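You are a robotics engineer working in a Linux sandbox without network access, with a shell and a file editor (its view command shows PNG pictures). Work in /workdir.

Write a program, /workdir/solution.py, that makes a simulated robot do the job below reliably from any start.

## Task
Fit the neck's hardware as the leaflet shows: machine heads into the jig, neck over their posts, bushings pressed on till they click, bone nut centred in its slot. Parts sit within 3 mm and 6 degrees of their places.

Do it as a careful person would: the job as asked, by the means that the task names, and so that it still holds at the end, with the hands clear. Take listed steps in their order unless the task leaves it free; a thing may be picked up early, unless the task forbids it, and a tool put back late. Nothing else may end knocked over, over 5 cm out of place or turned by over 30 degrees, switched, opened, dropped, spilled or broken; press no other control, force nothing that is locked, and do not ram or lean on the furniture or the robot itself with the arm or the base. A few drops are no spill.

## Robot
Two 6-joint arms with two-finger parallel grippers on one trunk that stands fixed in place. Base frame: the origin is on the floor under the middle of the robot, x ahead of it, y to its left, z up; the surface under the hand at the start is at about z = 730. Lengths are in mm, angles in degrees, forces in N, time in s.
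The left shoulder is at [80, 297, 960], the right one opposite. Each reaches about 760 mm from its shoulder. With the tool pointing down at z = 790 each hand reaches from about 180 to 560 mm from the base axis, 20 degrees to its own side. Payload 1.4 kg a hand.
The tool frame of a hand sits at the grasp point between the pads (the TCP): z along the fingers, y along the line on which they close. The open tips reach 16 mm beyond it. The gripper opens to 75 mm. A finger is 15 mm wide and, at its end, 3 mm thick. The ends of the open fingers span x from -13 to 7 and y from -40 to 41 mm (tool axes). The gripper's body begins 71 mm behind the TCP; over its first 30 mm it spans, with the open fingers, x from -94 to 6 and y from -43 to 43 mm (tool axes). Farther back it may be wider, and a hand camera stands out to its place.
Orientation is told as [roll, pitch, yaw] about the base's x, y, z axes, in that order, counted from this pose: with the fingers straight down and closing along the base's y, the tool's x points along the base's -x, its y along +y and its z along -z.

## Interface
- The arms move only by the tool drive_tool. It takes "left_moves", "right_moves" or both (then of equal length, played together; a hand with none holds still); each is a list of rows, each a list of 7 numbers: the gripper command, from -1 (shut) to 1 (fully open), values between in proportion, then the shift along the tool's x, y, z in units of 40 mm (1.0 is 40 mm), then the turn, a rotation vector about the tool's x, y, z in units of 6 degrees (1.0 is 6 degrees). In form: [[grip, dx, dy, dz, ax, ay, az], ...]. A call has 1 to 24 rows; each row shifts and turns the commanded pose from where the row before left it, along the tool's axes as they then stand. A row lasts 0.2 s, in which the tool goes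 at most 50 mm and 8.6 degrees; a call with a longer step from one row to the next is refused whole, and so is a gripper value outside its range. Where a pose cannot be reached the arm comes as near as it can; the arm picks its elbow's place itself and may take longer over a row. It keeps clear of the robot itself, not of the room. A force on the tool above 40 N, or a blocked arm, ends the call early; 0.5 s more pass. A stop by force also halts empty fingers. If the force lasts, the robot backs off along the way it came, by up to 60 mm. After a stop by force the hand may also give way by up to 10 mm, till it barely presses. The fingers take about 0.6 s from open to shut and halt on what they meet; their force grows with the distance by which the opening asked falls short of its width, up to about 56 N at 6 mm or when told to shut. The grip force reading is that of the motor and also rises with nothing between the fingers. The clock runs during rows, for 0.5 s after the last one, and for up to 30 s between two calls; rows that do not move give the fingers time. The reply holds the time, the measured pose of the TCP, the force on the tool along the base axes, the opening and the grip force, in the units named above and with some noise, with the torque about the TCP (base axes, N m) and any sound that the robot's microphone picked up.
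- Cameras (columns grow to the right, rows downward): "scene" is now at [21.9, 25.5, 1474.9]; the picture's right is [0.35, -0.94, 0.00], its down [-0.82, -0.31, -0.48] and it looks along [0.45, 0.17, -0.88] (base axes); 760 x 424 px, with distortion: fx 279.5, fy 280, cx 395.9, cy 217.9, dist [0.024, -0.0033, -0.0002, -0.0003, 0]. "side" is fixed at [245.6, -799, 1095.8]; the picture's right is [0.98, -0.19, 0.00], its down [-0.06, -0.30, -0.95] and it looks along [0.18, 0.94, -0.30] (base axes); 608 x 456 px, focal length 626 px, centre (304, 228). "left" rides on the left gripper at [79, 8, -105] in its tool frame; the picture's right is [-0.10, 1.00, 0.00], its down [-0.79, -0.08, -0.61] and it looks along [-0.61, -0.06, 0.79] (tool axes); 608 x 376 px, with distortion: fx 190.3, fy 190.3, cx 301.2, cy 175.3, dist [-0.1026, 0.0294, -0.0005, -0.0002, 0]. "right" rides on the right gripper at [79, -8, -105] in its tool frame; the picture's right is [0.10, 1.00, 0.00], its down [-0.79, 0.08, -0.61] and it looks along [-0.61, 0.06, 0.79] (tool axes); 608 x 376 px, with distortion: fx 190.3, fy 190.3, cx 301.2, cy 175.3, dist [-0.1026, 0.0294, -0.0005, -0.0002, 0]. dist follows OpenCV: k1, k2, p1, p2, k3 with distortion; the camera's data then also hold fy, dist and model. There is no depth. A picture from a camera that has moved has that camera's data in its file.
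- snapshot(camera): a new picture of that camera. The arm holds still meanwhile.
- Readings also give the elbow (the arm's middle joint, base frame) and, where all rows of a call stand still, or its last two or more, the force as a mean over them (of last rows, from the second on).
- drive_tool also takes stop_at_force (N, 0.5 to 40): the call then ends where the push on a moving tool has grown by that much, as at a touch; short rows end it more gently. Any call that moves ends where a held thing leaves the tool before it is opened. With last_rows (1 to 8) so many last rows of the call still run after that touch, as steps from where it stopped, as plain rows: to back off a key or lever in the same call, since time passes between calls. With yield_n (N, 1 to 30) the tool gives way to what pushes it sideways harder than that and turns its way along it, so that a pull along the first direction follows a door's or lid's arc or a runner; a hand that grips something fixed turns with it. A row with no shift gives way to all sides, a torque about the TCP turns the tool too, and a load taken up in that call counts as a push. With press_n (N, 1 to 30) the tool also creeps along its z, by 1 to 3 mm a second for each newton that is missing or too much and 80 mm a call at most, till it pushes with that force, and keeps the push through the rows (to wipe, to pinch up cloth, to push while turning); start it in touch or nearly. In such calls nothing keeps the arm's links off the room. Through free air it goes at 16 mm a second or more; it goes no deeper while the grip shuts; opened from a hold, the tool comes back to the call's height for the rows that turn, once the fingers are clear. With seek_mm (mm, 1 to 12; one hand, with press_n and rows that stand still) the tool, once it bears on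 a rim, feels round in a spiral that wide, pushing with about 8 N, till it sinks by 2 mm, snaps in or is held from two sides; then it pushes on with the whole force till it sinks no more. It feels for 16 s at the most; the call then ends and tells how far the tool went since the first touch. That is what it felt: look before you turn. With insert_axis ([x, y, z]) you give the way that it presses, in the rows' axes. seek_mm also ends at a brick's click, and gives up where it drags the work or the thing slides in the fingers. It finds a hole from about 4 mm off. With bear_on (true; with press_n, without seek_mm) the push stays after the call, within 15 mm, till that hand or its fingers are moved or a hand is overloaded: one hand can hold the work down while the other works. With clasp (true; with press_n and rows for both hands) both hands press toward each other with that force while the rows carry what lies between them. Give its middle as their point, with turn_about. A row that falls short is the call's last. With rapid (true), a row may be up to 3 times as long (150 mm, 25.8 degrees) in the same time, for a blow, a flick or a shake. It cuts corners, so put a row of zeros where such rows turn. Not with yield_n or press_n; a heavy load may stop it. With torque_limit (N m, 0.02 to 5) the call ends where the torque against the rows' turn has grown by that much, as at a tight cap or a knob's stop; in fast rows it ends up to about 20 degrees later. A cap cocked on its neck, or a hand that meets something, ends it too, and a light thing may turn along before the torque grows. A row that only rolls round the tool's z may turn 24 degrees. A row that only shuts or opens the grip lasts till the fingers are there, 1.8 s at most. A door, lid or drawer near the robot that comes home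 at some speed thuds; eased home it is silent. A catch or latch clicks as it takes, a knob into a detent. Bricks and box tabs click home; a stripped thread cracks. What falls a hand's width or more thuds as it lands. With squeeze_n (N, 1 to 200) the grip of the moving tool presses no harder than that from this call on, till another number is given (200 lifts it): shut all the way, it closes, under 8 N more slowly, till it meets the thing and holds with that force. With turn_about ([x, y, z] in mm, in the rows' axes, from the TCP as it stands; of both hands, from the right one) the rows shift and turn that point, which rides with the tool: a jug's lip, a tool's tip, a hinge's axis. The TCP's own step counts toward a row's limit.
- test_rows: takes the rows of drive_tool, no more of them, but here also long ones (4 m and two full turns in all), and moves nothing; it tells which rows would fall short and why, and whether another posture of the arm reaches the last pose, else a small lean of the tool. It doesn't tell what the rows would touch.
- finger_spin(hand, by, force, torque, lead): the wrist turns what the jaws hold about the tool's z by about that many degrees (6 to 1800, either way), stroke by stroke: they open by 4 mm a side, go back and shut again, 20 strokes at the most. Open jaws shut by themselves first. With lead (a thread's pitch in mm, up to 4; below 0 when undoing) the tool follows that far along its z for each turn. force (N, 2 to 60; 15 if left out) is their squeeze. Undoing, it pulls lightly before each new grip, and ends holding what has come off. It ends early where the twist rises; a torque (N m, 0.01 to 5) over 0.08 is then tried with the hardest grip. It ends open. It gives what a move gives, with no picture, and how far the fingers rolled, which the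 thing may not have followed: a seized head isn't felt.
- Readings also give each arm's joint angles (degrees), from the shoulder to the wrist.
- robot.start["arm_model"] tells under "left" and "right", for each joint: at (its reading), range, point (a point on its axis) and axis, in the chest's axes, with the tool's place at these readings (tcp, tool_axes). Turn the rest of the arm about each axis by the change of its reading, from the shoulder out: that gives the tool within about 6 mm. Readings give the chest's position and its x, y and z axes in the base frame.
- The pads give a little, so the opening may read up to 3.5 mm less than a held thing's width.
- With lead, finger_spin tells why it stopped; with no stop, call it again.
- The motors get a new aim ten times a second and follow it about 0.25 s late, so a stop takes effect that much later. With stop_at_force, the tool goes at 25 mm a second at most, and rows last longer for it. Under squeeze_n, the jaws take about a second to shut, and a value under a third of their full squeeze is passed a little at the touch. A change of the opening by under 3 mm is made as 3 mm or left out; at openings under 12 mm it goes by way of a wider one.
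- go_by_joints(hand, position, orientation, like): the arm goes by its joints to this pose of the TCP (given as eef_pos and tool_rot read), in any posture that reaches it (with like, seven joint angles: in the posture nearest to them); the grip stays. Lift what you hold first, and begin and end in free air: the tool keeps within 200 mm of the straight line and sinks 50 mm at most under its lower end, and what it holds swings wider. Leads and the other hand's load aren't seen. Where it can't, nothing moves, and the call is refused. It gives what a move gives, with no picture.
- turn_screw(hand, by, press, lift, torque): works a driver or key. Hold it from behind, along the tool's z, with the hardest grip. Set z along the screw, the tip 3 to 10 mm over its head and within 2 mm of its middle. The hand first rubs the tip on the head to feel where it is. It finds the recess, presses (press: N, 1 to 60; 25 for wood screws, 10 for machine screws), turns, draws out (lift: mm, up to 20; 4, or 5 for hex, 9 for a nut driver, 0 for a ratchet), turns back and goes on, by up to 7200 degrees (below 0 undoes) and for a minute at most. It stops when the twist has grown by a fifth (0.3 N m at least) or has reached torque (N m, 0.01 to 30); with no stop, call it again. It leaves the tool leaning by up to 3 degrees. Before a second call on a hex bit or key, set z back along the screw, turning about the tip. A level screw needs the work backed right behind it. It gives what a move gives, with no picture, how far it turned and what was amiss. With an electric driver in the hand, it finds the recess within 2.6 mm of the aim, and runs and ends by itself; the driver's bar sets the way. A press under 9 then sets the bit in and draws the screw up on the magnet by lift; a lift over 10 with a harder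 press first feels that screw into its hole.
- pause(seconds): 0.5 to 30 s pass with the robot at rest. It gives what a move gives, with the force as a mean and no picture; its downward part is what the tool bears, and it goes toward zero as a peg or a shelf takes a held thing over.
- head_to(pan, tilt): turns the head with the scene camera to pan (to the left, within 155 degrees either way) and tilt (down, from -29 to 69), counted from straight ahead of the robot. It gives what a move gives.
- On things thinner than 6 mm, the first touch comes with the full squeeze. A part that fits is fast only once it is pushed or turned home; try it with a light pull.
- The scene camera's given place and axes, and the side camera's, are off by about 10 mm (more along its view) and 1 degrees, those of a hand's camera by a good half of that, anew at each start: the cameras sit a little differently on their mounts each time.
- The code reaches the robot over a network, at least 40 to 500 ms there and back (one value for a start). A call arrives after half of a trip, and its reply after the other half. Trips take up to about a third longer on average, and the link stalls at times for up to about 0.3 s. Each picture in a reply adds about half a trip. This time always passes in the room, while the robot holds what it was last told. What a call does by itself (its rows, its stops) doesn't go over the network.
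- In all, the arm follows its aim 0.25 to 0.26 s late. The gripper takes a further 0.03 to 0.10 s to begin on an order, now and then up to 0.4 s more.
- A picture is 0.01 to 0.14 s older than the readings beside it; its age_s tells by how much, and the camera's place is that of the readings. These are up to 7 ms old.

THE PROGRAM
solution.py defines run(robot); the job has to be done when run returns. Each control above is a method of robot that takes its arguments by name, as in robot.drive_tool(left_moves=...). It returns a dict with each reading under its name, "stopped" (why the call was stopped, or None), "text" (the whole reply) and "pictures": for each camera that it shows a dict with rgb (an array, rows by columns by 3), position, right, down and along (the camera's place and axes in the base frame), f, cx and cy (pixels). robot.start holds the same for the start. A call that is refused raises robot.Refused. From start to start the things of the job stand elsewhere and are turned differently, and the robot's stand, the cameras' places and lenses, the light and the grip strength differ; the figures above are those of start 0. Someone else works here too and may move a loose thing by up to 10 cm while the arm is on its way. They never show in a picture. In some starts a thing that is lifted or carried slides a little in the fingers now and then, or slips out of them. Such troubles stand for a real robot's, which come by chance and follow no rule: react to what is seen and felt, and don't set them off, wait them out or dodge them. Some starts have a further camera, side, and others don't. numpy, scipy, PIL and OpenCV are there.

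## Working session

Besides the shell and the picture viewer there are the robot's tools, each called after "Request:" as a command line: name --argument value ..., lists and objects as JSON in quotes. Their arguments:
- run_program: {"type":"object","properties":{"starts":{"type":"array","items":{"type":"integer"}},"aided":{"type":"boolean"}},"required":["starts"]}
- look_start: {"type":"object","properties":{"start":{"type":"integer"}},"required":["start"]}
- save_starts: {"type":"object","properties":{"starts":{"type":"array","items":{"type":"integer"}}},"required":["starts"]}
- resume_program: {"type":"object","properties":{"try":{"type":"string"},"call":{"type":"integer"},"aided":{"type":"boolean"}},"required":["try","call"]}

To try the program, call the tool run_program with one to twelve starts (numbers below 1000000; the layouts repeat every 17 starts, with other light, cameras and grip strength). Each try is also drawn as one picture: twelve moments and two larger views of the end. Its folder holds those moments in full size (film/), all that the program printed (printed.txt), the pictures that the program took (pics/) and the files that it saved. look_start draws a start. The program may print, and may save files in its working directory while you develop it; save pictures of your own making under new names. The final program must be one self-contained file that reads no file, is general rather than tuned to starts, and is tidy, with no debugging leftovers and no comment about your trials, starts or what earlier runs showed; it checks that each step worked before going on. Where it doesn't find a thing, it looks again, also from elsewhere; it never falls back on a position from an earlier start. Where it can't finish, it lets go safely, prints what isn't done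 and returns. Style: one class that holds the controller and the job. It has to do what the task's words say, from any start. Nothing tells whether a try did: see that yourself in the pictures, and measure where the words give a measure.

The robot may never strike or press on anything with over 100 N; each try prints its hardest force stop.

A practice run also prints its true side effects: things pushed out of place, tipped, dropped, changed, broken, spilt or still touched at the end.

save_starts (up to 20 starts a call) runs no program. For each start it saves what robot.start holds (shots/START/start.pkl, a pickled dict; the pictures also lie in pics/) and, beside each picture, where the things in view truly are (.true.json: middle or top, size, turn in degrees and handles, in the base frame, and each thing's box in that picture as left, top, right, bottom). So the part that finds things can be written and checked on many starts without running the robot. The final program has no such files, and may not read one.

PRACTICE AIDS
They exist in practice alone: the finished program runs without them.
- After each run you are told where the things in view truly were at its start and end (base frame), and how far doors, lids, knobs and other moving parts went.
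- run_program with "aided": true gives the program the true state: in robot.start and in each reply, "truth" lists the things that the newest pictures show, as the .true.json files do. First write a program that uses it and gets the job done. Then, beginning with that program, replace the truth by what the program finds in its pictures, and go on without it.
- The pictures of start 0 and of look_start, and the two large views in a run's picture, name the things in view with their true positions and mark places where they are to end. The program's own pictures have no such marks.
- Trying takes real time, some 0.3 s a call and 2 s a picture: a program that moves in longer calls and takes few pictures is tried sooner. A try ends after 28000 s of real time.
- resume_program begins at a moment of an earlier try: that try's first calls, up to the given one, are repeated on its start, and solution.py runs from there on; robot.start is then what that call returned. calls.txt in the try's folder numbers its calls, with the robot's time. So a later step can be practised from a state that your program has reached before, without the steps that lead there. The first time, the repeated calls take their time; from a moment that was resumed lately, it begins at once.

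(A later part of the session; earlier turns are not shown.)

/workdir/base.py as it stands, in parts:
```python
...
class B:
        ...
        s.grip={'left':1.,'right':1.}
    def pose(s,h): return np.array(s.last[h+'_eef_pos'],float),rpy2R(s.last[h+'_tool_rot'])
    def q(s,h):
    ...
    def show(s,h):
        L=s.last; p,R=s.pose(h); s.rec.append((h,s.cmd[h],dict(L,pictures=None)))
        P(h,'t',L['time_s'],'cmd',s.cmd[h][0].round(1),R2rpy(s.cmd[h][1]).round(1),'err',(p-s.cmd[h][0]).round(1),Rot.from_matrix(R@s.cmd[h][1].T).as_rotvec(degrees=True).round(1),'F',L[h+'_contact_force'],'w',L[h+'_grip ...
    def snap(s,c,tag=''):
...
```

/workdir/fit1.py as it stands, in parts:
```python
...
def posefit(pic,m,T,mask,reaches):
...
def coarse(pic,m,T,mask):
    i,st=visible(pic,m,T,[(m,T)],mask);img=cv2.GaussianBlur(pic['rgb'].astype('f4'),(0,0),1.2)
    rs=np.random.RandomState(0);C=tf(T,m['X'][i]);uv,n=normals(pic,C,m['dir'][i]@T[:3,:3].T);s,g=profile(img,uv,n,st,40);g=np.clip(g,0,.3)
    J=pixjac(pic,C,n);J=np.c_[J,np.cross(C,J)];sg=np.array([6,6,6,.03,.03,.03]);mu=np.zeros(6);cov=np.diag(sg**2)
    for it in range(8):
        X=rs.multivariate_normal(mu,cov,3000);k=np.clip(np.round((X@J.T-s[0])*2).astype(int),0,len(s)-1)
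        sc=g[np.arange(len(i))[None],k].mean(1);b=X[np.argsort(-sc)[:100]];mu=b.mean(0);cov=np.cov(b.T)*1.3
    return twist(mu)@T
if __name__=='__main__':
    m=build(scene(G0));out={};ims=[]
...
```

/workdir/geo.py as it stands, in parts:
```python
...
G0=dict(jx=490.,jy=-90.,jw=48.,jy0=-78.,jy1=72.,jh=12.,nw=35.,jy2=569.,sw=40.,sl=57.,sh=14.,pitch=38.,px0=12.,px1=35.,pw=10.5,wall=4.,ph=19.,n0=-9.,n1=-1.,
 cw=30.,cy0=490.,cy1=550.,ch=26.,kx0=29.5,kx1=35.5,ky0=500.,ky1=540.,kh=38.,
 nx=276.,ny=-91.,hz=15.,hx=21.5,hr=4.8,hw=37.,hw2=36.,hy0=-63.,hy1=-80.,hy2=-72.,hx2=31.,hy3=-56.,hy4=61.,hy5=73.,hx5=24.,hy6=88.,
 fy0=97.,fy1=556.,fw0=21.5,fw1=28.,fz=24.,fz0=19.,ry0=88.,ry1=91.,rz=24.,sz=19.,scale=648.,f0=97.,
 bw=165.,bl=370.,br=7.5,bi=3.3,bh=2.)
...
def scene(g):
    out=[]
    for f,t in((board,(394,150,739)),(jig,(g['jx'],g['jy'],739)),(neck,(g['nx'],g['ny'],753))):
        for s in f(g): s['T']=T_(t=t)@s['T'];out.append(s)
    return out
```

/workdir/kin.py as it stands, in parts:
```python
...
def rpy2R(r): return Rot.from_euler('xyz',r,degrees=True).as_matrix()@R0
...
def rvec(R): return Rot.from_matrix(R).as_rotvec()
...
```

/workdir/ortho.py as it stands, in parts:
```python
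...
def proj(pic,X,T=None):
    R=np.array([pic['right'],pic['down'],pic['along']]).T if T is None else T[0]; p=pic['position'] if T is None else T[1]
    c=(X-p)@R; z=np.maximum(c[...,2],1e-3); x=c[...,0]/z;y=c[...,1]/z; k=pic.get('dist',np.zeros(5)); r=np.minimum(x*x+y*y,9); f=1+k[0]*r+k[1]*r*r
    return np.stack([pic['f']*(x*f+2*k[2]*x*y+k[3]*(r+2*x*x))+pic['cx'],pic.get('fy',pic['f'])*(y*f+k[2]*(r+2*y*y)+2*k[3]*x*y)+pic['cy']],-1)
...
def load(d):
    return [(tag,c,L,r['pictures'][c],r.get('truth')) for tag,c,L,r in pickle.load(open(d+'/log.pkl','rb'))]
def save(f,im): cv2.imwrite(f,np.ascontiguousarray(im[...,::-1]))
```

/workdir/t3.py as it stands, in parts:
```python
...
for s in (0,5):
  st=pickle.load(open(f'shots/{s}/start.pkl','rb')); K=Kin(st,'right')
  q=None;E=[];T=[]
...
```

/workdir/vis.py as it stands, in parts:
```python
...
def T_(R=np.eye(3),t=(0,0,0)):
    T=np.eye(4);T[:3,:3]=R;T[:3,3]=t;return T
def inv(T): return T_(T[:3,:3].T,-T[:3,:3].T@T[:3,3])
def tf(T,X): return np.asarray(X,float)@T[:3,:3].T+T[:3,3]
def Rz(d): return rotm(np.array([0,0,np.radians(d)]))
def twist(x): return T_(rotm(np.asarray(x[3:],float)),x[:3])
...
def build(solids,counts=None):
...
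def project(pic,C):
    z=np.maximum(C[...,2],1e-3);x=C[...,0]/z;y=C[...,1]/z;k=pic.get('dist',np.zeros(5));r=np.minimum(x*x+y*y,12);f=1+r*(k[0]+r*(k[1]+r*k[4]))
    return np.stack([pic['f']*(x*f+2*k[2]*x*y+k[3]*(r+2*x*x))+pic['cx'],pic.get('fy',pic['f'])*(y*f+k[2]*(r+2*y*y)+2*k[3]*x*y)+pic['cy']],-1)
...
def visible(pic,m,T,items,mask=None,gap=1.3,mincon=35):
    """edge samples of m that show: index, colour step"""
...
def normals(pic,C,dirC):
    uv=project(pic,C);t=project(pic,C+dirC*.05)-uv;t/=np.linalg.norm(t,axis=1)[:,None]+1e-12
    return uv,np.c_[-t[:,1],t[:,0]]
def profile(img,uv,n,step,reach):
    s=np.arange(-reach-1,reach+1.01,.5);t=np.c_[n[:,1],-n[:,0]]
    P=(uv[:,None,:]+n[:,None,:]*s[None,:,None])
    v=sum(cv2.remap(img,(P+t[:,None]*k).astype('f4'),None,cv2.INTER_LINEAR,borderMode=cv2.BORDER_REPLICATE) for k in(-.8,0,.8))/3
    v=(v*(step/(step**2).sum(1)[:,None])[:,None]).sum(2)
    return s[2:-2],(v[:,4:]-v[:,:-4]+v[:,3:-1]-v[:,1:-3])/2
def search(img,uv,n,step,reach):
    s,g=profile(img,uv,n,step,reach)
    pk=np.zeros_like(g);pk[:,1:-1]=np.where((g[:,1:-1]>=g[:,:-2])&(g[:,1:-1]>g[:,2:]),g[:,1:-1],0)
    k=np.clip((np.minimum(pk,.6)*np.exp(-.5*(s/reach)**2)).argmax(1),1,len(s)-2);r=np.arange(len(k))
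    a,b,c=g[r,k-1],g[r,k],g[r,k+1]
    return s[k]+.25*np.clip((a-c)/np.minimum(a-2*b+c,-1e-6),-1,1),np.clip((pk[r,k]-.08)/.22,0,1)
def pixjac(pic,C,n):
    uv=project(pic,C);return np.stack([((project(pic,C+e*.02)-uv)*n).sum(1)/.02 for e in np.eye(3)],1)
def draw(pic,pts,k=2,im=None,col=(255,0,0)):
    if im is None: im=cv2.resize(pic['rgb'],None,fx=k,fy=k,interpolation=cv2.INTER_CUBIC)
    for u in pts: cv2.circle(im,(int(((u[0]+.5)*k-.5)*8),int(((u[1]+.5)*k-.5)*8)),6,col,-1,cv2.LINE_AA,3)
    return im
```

View /workdir/v/a.png

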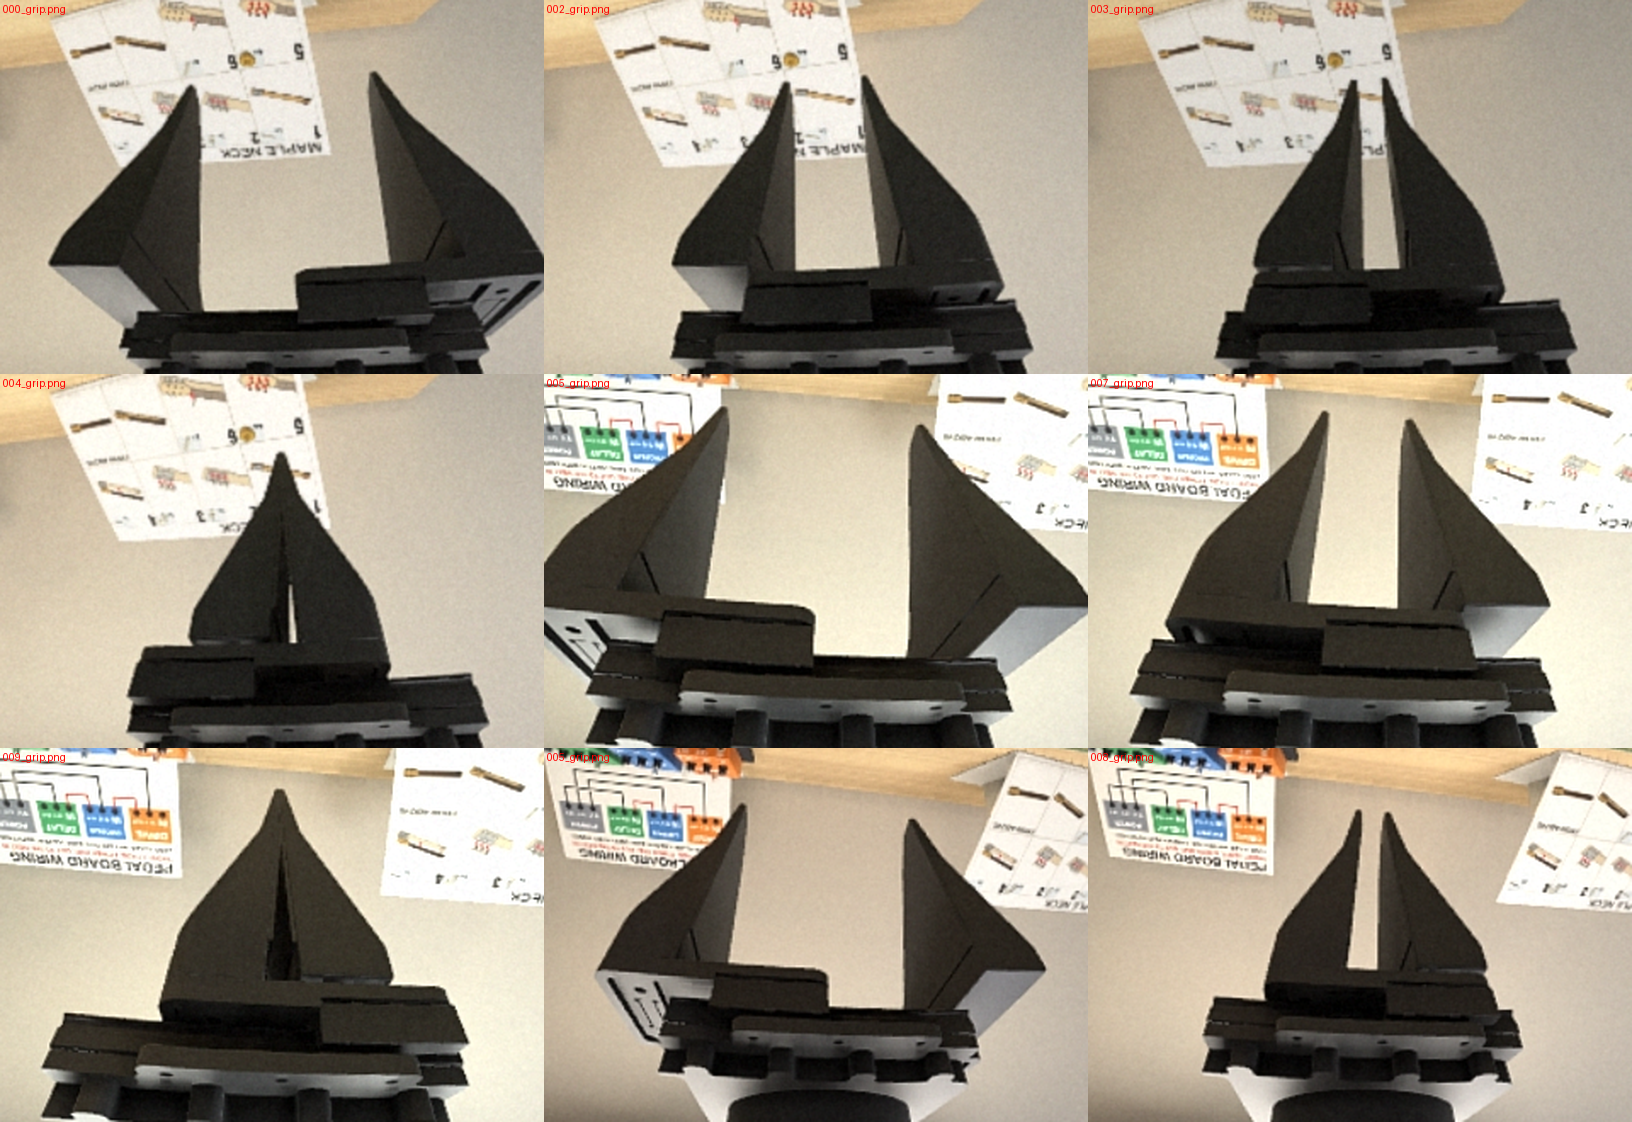

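```bash
cd /workdir; cat > fing.py <<'E'
import os;os.environ['OMP_NUM_THREADS']='1'
from vis import *
from ortho import load,save
import pickle
from scipy.optimize import least_squares
np.set_printoptions(suppress=True,linewidth=200,precision=2)
views=[];mounts={}
def nominal(st,h):
    p=st['pictures'][h]; R=rpy2R(st[h+'_tool_rot'])
    Rc=Rot.from_matrix(R.T@np.array([p['right'],p['down'],p['along']]).T).as_matrix()
    return T_(Rc,R.T@(p['position']-st[h+'_eef_pos']))
for s in range(17):
    st=pickle.load(open(f'shots/{s}/start.pkl','rb'))
    for h in('left','right'):
        mounts[s,h]=nominal(st,h); views.append(((s,h),st['pictures'][h],st[h+'_gripper_width']))
for s in(0,1,2,4,9):
    for tag,c,L,pic,tr in load(f'runs/006_start{s}'):
        if L[c+'_gripper_width']>5: views.append(((s,c),pic,L[c+'_gripper_width']))
Z=np.array([15.,12,8,3,-3,-10,-18,-27,-36,-44])
def curves(par,w):
    xa,ya,xb,yb,yf=par[:50].reshape(5,-1);z=np.linspace(14.5,-43,48);f=lambda v:np.interp(-z,-Z,v);out=[]
    for s in(-1,1):
        out.append([np.c_[f(xa),s*(w/2+f(ya)),z],np.c_[f(xb),s*(w/2+f(yb)),z],np.c_[f(xa),s*(w/2+f(yf)),z],np.array([[par[50],s*(w/2+.8),16.],[par[50],s*(w/2+1.6),16.]])])
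    return out
def pts(par,w):
    X=[];Dd=[];
    for s,c in zip((-1,1),curves(par,w)):
        for k,a in enumerate(c):
            d=np.gradient(a,axis=0);d/=np.linalg.norm(d,axis=1)[:,None];X.append(a);Dd.append(d*(s if k==0 else -s if k<3 else -s))
    return np.vstack(X),np.vstack(Dd)
def sel(pic,T,par,w):
    m=[]
    for s,c in zip((-1,1),curves(par,w)):
        a,b,f,t=[project(pic,tf(T,x)) for x in c]
        vb=s*(b[:,0]-np.interp(b[:,1],f[:,1],f[:,0]))<-.3; vf=(s*(f[:,0]-np.interp(f[:,1],b[:,1],b[:,0]))<-.3)
        lim=a[-1,1]-8
        m+=[np.ones(len(a),bool),vb&(b[:,1]<lim),vf&(f[:,1]<lim),np.ones(2,bool)]
    return np.concatenate(m)
par0=np.r_[np.full(10,3.),[2,3,4.5,6.5,9,13,17,22,27,31],[-4,-6,-8,-10,-13,-17,-24,-33,-45,-60],[0,0,0,0,.3,.8,1.4,2,2.6,3],[0,0,0,0,.3,.8,1.4,2,2.6,3],3.]
def img_(pic): return cv2.GaussianBlur(pic['rgb'].astype('f4'),(0,0),.6)
def meas(pic,T,par,w,reach,img):
    X,Dd=pts(par,w);i=np.flatnonzero(sel(pic,T,par,w));C=tf(T,X[i]);uv,n=normals(pic,C,Dd[i]@T[:3,:3].T)
    r,wt=search(img,uv,n,np.tile([-90.,-110,-90],(len(i),1)),reach)
    return i,C,uv,n,r,wt
def tips(pic):
    g=cv2.GaussianBlur(pic['rgb'],(0,0),.8).astype(int);m=((g.max(2)<105)&(g[...,1]-g[...,0]<14)&(g[...,0]-g[...,2]<30)).astype('u1')
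    m=cv2.morphologyEx(m,cv2.MORPH_OPEN,np.ones((4,4),'u1'));m[260:]=1;n,l=cv2.connectedComponents(m);return l==l[-1,300]
if __name__=='__main__':
    par=par0.copy();T={k:inv(v) for k,v in mounts.items()};imgs=[img_(v[1]) for v in views]
    rs=np.random.RandomState(0)
    for (k,pic,w),img in zip(views[:34],imgs):
        X,Dd=pts(par,w);i=np.flatnonzero(sel(pic,T[k],par,w));C=tf(T[k],X[i]);uv,n=normals(pic,C,Dd[i]@T[k][:3,:3].T)
        s,g=profile(cv2.GaussianBlur(np.minimum(img,130),(0,0),2),uv,n,np.tile([-90.,-110,-90],(len(i),1)),50);g=np.clip(g,0,.15)
        J=pixjac(pic,C,n);mu=np.zeros(3);cov=np.diag([5.,5,8])**2
        for it in range(6):
            S=rs.multivariate_normal(mu,cov,2000);kk=np.clip(np.round((S@J.T-s[0])*2).astype(int),0,len(s)-1);b=S[np.argsort(-g[np.arange(len(i))[None],kk].mean(1))[:80]];mu=b.mean(0);cov=np.cov(b.T)*1.3
        T[k]=T_(t=mu)@T[k]
    keys=list(mounts);NP=len(par)
    for reach in(9,8,7,6,5,4,4,3,3,3,2.5,2.5,2,2,2):
        H=np.zeros((NP+6*34,)*2);b=np.zeros(len(H));res=[]
        for (k,pic,w),img in zip(views,imgs):
            i,C,uv,n,r,wt=meas(pic,T[k],par,w,reach,img);J=pixjac(pic,C,n);X=pts(par,w)[0][i]
            dX=np.stack([pts(par+e*.01,w)[0][i]-X for e in np.eye(NP)],2)/.01 if ('dX',w) not in globals().setdefault('cache',{}) or 1 else 0
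            A=np.c_[np.einsum('ni,nik->nk',J@T[k][:3,:3],dX),J,np.cross(C,J)];ww=wt/(1+(r/(reach*.25))**2)*(1 if w<74 else .3);ix=np.r_[:NP,NP+6*keys.index(k)+np.arange(6)]
            H[np.ix_(ix,ix)]+=A.T@(A*ww[:,None]);b[ix]+=A.T@(ww*r);res.append(r[wt>.5])
        for j,k in enumerate(keys):
            E=T[k]@mounts[k];x=np.r_[E[:3,3],rvec(E[:3,:3])];W=1/np.array([3,3,6,.01,.01,.01])**2*.5;ix=NP+6*j+np.arange(6);H[ix,ix]+=W;b[ix]-=W*x
        for c in range(5):
            for j in range(1,9):
                a=np.zeros(len(H));h1,h2=Z[j-1]-Z[j],Z[j]-Z[j+1];a[c*10+j-1:c*10+j+2]=np.array([1/h1,-1/h1-1/h2,1/h2])*4;H+=np.outer(a,a);b-=a*(a[:NP]@par)
        H[np.arange(NP),np.arange(NP)]+=.3
        x=np.linalg.solve(H,b);par+=x[:NP]
        for j,k in enumerate(keys): T[k]=twist(x[NP+6*j:NP+6*j+6])@T[k]
        print(reach,np.median(np.abs(np.concatenate(res))))
    print(par[:50].reshape(5,-1),par[50])
    E=np.array([np.r_[(T[k]@mounts[k])[:3,3],np.degrees(rvec((T[k]@mounts[k])[:3,:3]))] for k in keys]);print(E[:6],E.mean(0),E.std(0))
    pickle.dump((par,T),open('finger.pkl','wb'));ims=[]
    for j in(1,6,34,36,37,41):
        k,pic,w=views[j];i,C,uv,n,r,wt=meas(pic,T[k],par,w,2,imgs[j]);ims.append(draw(pic,uv,3)[380:830,500:1300])
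    save('v/a.png',np.vstack([np.hstack(ims[i:i+2]) for i in(0,2,4)]))
E
time python3 fing.py
```

```text
9 1.6754975194293311
8 0.6010003389379084
7 0.11293898564121052
6 0.09081291845736109
5 0.09026533621330084
4 0.08908475030951142
4 0.08734023880043348
3 0.08758589149711984
3 0.0871033222733946
3 0.08683738058418324
2.5 0.08673258091740318
2.5 0.08593780981801061
2 0.08619204236916155
2 0.0860406846339766
2 0.0856937310309282
[[  5.74   5.71   5.69   5.63   5.73   5.71   5.86   5.79   5.8    5.79]
 [  2.99   3.54   4.28   5.19   6.19   7.48  10.51  14.37  18.1   21.44]
 [ -7.59 -10.24 -13.83 -18.3  -23.42 -29.24 -35.48 -42.24 -48.89 -54.78]
 [  0.2    0.19   0.2    0.2    0.51   0.84   1.44   2.04   2.58   3.05]
 [  0.18   0.13   0.1    0.09   0.38   0.96   1.31   1.88   2.42   2.91]] 0.9949745718607695
[[  1.56   9.21  -5.27  -0.12  -0.26   0.32]
 [  1.47  -4.56 -15.22   0.67   0.09   0.17]
 [ -0.69   0.1   -0.82  -0.1    0.12  -0.47]
 [ -6.07   3.34  -3.75  -0.7   -0.35   0.09]
 [ -1.11   4.41   0.9   -0.26   0.23   0.47]
 [ -0.75   0.34 -15.93  -0.21   0.11   0.61]] [ 0.77  0.27 -1.38 -0.02  0.03 -0.01] [2.93 3.33 5.84 0.3  0.27 0.35]
real	0m57.736s
user	0m54.217s
sys	0m3.477s
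```

View /workdir/v/a.png

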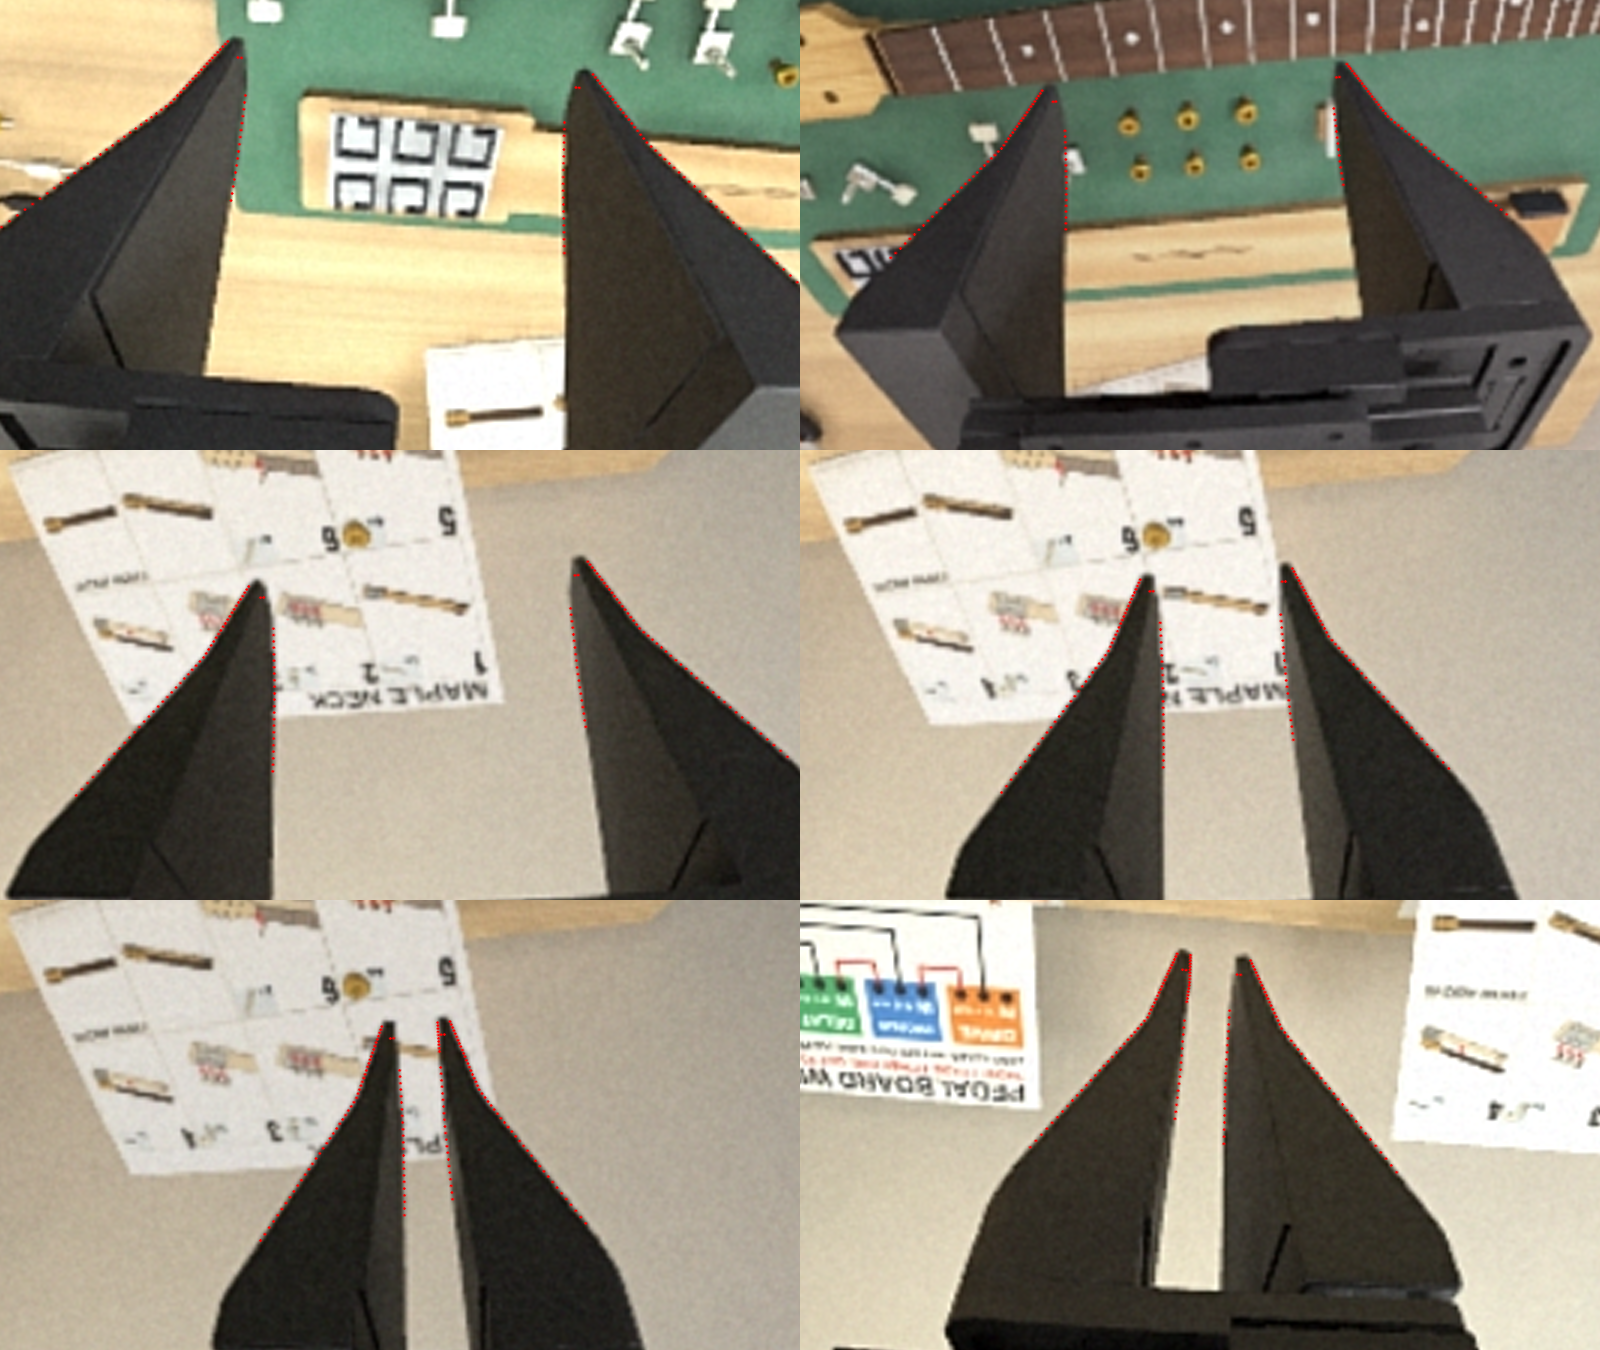

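```bash
cd /workdir; sed -i 's/-s if k<3 else -s/-s if k<3 else s/; s/np.array(\[\[par\[50\],s\*(w\/2+.8),16.\],\[par\[50\],s\*(w\/2+1.6),16.\]\])/np.array([[xa[0],s*(w\/2+1.2),16.],[xa[0],s*(w\/2+1.6),16.]])/' fing.py; python3 fing.py | tail -13
cat > fit2.py <<'E'
import os;os.environ['OMP_NUM_THREADS']='1'
from geo import *
from ortho import load,save
import pickle,sys
from fit1 import posefit,coarse
np.set_printoptions(suppress=True,linewidth=200,precision=2)
D=load('runs/005_start0')
fpar,MT=pickle.load(open('finger.pkl','rb'))
def fmask(pic,T,w):
    m=np.zeros(pic['rgb'].shape[:2],'u1')
    for s in(-1,1):
        P=np.array([(6,0,16),(6,3,16),(6,7.5,-10),(6,22,-44),(6,32,-62),(6,32,-75),(6,0,-75),(-60,2,-50),(-8,0,16)],float);P[:,1]=s*(P[:,1]+w/2)
        cv2.fillConvexPoly(m,cv2.convexHull(project(pic,tf(T,P)).astype('i4')),1)
    P=np.array([(x,y,z) for x in(8,-30) for y in(-50,50) for z in(-52,-95)],float)
    cv2.fillConvexPoly(m,cv2.convexHull(project(pic,tf(T,P)).astype('i4')),1)
    return cv2.dilate(m,np.ones((7,7),'u1'))>0
if __name__=='__main__':
    g=dict(G0); 
    if os.path.exists('g.pkl'): g.update(pickle.load(open('g.pkl','rb')))
    m=build(scene(g));V={}
    old=pickle.load(open('poses2.pkl','rb')) if os.path.exists('poses2.pkl') else {}
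    for k,(tag,c,L,pic,tr) in enumerate(D):
        if c=='scene' or tag=='grip': continue
        mask=fmask(pic,MT[0,c],L[c+'_gripper_width'])
        if k in old: T=old[k]
        else:
            T=MT[0,c]@inv(T_(rpy2R(L[c+'_tool_rot']),L[c+'_eef_pos']));T,q=posefit(pic,m,coarse(pic,m,T,mask),mask,[6,4,3])
        V[k]=[T,mask,cv2.GaussianBlur(pic['rgb'].astype('f4'),(0,0),.6)]
    names=[k for k in g if k not in('bw','bl','jx','nx','bh')];NP=len(names)+2;bias=np.zeros(2)
    for reach in eval(sys.argv[1]):
        m=build(scene(g));dX=np.stack([build(scene({**g,n:g[n]+.01}),m['counts'])['X']-m['X'] for n in names],2).astype('f4')/.01
        H=np.eye(NP)*.5;b=np.zeros(NP);S=[];res={}
        for k,(T,mask,img) in V.items():
            pic=D[k][3];i,st=visible(pic,m,T,[(m,T)],mask);C=tf(T,m['X'][i]);uv,n=normals(pic,C,m['dir'][i]@T[:3,:3].T);r,w=search(img,uv,n,st,reach)
            B=np.zeros((len(i),2));B[:,int(D[k][1]=='left')]=-np.clip(st.mean(1)/120,-1,1);r=r-B@bias
            w=w*np.minimum(1,(150/C[:,2])**2)
            J=pixjac(pic,C,n);A=np.c_[np.einsum('ni,nik->nk',J@T[:3,:3],dX[i]),B];J=np.c_[J,np.cross(C,J)];ww=w/(1+(r/(reach*.25))**2);res[k]=np.average(np.minimum(np.abs(r),2),weights=w)
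            Hp=np.linalg.inv(J.T@(J*ww[:,None])+np.diag([.05]*3+[500]*3));Hc=A.T@(J*ww[:,None]);bp=J.T@(ww*r)
            H+=A.T@(A*ww[:,None])-Hc@Hp@Hc.T;b+=A.T@(ww*r)-Hc@Hp@bp;S.append((k,Hp,Hc,bp))
        x=np.linalg.solve(H,b);bias+=x[-2:]
        for n,d in zip(names,x): g[n]+=d
        for k,Hp,Hc,bp in S: V[k][0]=twist(Hp@(bp-Hc.T@x))@V[k][0]
        print(reach,np.mean(list(res.values())),bias)
    sd=np.sqrt(np.diag(np.linalg.inv(H)))*.4
    print(' '.join(f'{n}={g[n]:.2f}({s:.2f})' for n,s in zip(names,sd)));print({k:round(float(v),2) for k,v in res.items()})
    pickle.dump(g,open('g.pkl','wb'));pickle.dump({k:v[0] for k,v in V.items()},open('poses2.pkl','wb'));ims=[];m=build(scene(g))
    for k in(2,4,27,26,43,40):
        T,mask,_=V[k];pic=D[k][3];i,st=visible(pic,m,T,[(m,T)],mask);ims.append(draw(pic,project(pic,tf(T,m['X'][i])))[:400,150:1050])
    save('v/a.png',np.vstack([np.hstack(ims[i:i+2]) for i in(0,2,4)]))
E
time python3 fit2.py "[5,4,4,3,3,2.5,2,2,2]"
```

```text
2 0.087755225045087
2 0.08773679098897658
[[  6.03   5.85   5.78   5.73   5.83   5.77   5.98   5.89   5.89   5.88]
 [  2.79   3.46   4.23   5.13   6.14   7.41  10.36  14.23  17.97  21.32]
 [ -7.22  -9.88 -13.47 -17.95 -23.04 -28.83 -35.12 -41.99 -48.78 -54.79]
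 [  0.2    0.19   0.2    0.2    0.48   0.81   1.43   2.04   2.59   3.07]
 [  0.24   0.14   0.1    0.08   0.36   0.95   1.29   1.86   2.38   2.84]] 3.0
[[  1.55   9.12  -4.96  -0.1   -0.25   0.31]
 [  1.46  -4.76 -15.     0.61   0.08   0.16]
 [ -0.67  -0.01  -0.51  -0.1    0.12  -0.46]
 [ -6.1    3.35  -3.36  -0.62  -0.34   0.09]
 [ -1.11   4.3    1.18  -0.26   0.24   0.46]
 [ -0.75   0.21 -15.66  -0.23   0.11   0.61]] [ 0.8   0.17 -1.08 -0.01  0.03 -0.01] [2.96 3.34 5.83 0.29 0.26 0.35]
5 0.5927806687338132 [0.16 0.21]
4 0.4268143623140137 [0.17 0.24]
4 0.31094979945688145 [0.17 0.24]
3 0.2753046772130559 [0.16 0.24]
3 0.2638714266563931 [0.16 0.23]
2.5 0.24365631044900093 [0.16 0.23]
2 0.21907695790948978 [0.16 0.22]
2 0.21338914903040104 [0.16 0.22]
2 0.2044448200227255 [0.16 0.22]
jy=-93.25(0.03) jw=47.92(0.02) jy0=-74.84(0.03) jy1=74.93(0.07) jh=11.98(0.02) nw=36.01(0.02) jy2=572.38(0.09) sw=38.86(0.04) sl=55.87(0.03) sh=15.17(0.03) pitch=36.93(0.01) px0=11.61(0.01) px1=34.25(0.02) pw=10.34(0.01) wall=3.72(0.02) ph=20.84(0.03) n0=-8.96(0.02) n1=-0.99(0.02) cw=28.79(0.05) cy0=493.46(0.08) cy1=553.41(0.08) ch=25.72(0.05) kx0=29.44(0.07) kx1=35.60(0.06) ky0=507.09(0.09) ky1=545.67(0.09) kh=37.18(0.06) ny=-93.23(0.04) hz=14.09(0.04) hx=21.04(0.02) hr=5.01(0.01) hw=36.15(0.02) hw2=35.27(0.06) hy0=-61.39(0.07) hy1=-80.01(0.09) hy2=-67.21(0.14) hx2=30.04(0.18) hy3=-51.85(0.44) hy4=58.88(0.13) hy5=71.97(0.19) hx5=24.05(0.10) hy6=85.90(0.38) fy0=94.78(0.07) fy1=558.40(0.10) fw0=21.53(0.03) fw1=28.04(0.04) fz=25.00(0.04) fz0=17.94(0.57) ry0=85.01(0.07) ry1=89.34(0.07) rz=23.46(0.08) sz=20.02(0.46) scale=648.82(0.21) f0=94.71(0.10) br=6.52(0.02) bi=3.14(0.02)
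{0: 0.13, 1: 0.14, 2: 0.14, 3: 0.16, 4: 0.13, 5: 0.14, 6: 0.11, 7: 0.18, 8: 0.14, 9: 0.17, 10: 0.26, 11: 0.25, 12: 0.11, 13: 0.19, 14: 0.19, 15: 0.29, 16: 0.15, 17: 0.15, 18: 0.25, 19: 0.26, 20: 0.27, 21: 0.24, 22: 0.12, 23: 0.44, 24: 0.28, 25: 0.18, 26: 0.16, 27: 0.26, 28: 0.3, 29: 0.18, 30: 0.18, 31: 0.22, 33: 0.17, 34: 0.16, 35: 0.19, 36: 0.18, 37: 0.16, 38: 0.18, 39: 0.28, 40: 0.18, 41: 0.26, 42: 0.19, 43: 0.23, 44: 0.35, 45: 0.21, 46: 0.2, 47: 0.33, 48: 0.18}
real	2m39.333s
user	1m57.168s
sys	0m41.930s
```

View /workdir/v/a.png

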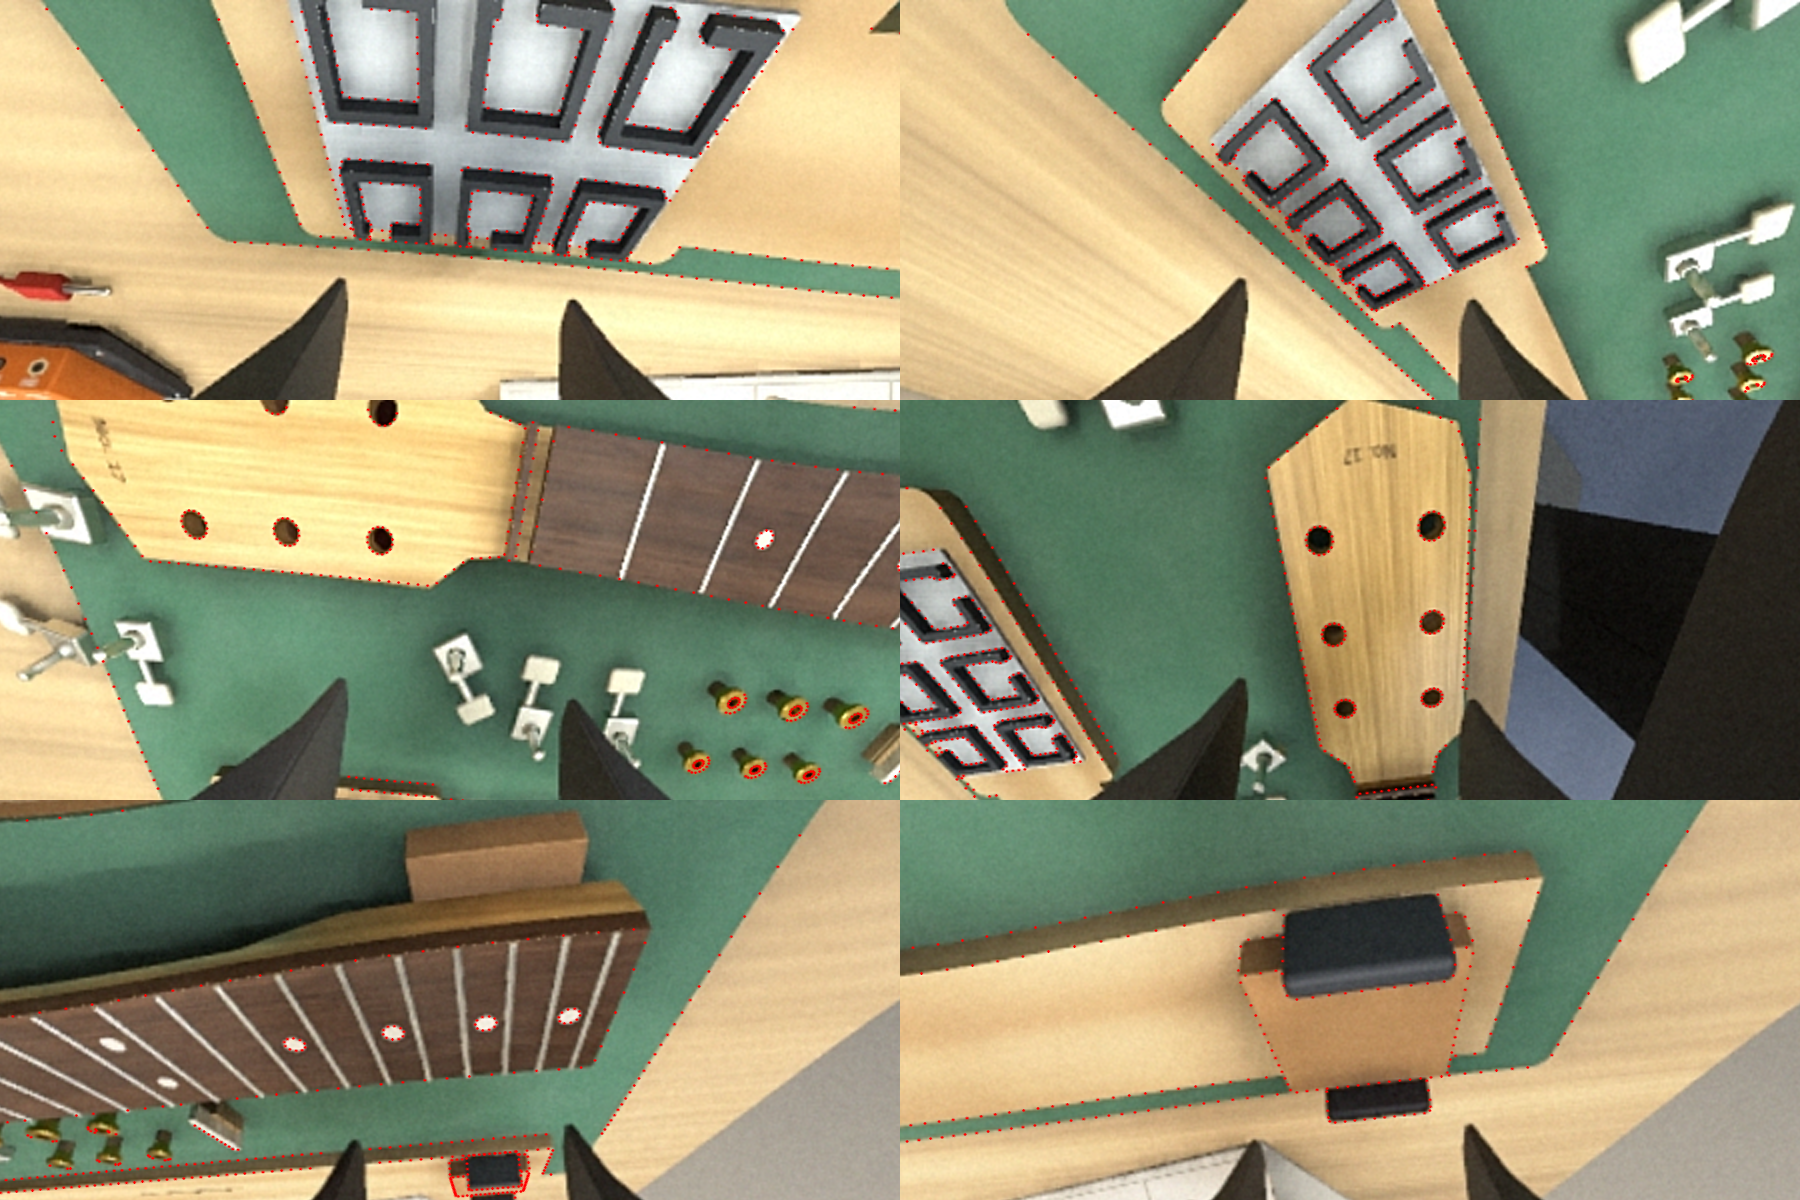

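```bash
cd /workdir
cat > t4.py <<'E'
from geo import *
from ortho import *
D=load('runs/005_start0');PO=pickle.load(open('poses2.pkl','rb'))
def plane(k,o,ex,ey,w,h,s=12):
    a,b=np.meshgrid(np.arange(w[0],w[1],1/s),np.arange(h[1],h[0],-1/s));X=np.array(o)+a[...,None]*ex+b[...,None]*ey
    uv=project(D[k][3],tf(PO[k],X)).astype('f4');im=cv2.remap(D[k][3]['rgb'],uv,None,cv2.INTER_CUBIC)
    for i in range(int(np.ceil(w[0]/5))*5,w[1],5):
        for j in range(int(np.ceil(h[0]/5))*5,h[1],5): cv2.circle(im,(int((i-w[0])*s),int((h[1]-j)*s)),2 if i==0 or j==0 else 1,(255,0,0),-1)
    cv2.putText(im,str(k),(2,14),0,.5,(255,0,255));return im
def side(k,o,w=(-20,20),h=(-5,45),s=8):
    c=inv(PO[k])[:3,3];d=np.array(o)-c;d[2]=0;d/=np.linalg.norm(d);print(k,c-o);return plane(k,o,np.array([d[1],-d[0],0]),np.array([0,0,1.]),w,h,s)
if __name__=='__main__':
    ex=Rz(2)[:,0];ey=Rz(2)[:,1];o=np.array([370,-187,0])+ex*-16+ey*2
    r1=np.hstack([plane(k,o+[0,0,z],ex,ey,(-15,45),(-20,20),8) for k,z in((8,750),(9,750),(11,750),(11,748))])
    r2=np.hstack([side(k,o+[0,0,739]) for k in(10,20,21,22,24,31)])
    r3=np.hstack([side(k,np.array(p),(-12,12),(-5,25),13.34)[:,:320] for k,p in((34,[352,172,739]),(35,[352,212,739]),(38,[352,212,739]),(46,[394,172,739]),(47,[352,132,739]),(28,[352,132,739]))])
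    save('v/a.png',np.vstack([r1,r2,r3]))
E
python3 t4.py
```

```text
10 [-110.80402816   -6.65194909  114.43949756]
20 [-160.91377242  -34.74626595  121.38478073]
21 [-61.24035806 -93.00513396 128.25232787]
22 [-77.2668523   17.26311202 128.95103568]
24 [-109.66106189   67.79790802  145.53419511]
31 [-77.75426294 -99.72947695 128.73020002]
34 [-80.8448115    6.15242251 108.88794438]
35 [-14.93926332  53.04957348 125.73713878]
38 [-16.31793144 147.5359439  126.67127708]
46 [-206.21648841   34.52100586  112.02535999]
47 [-108.9209443   142.57257539  123.34657212]
28 [-104.51491018 -165.62909319  141.00158883]
```

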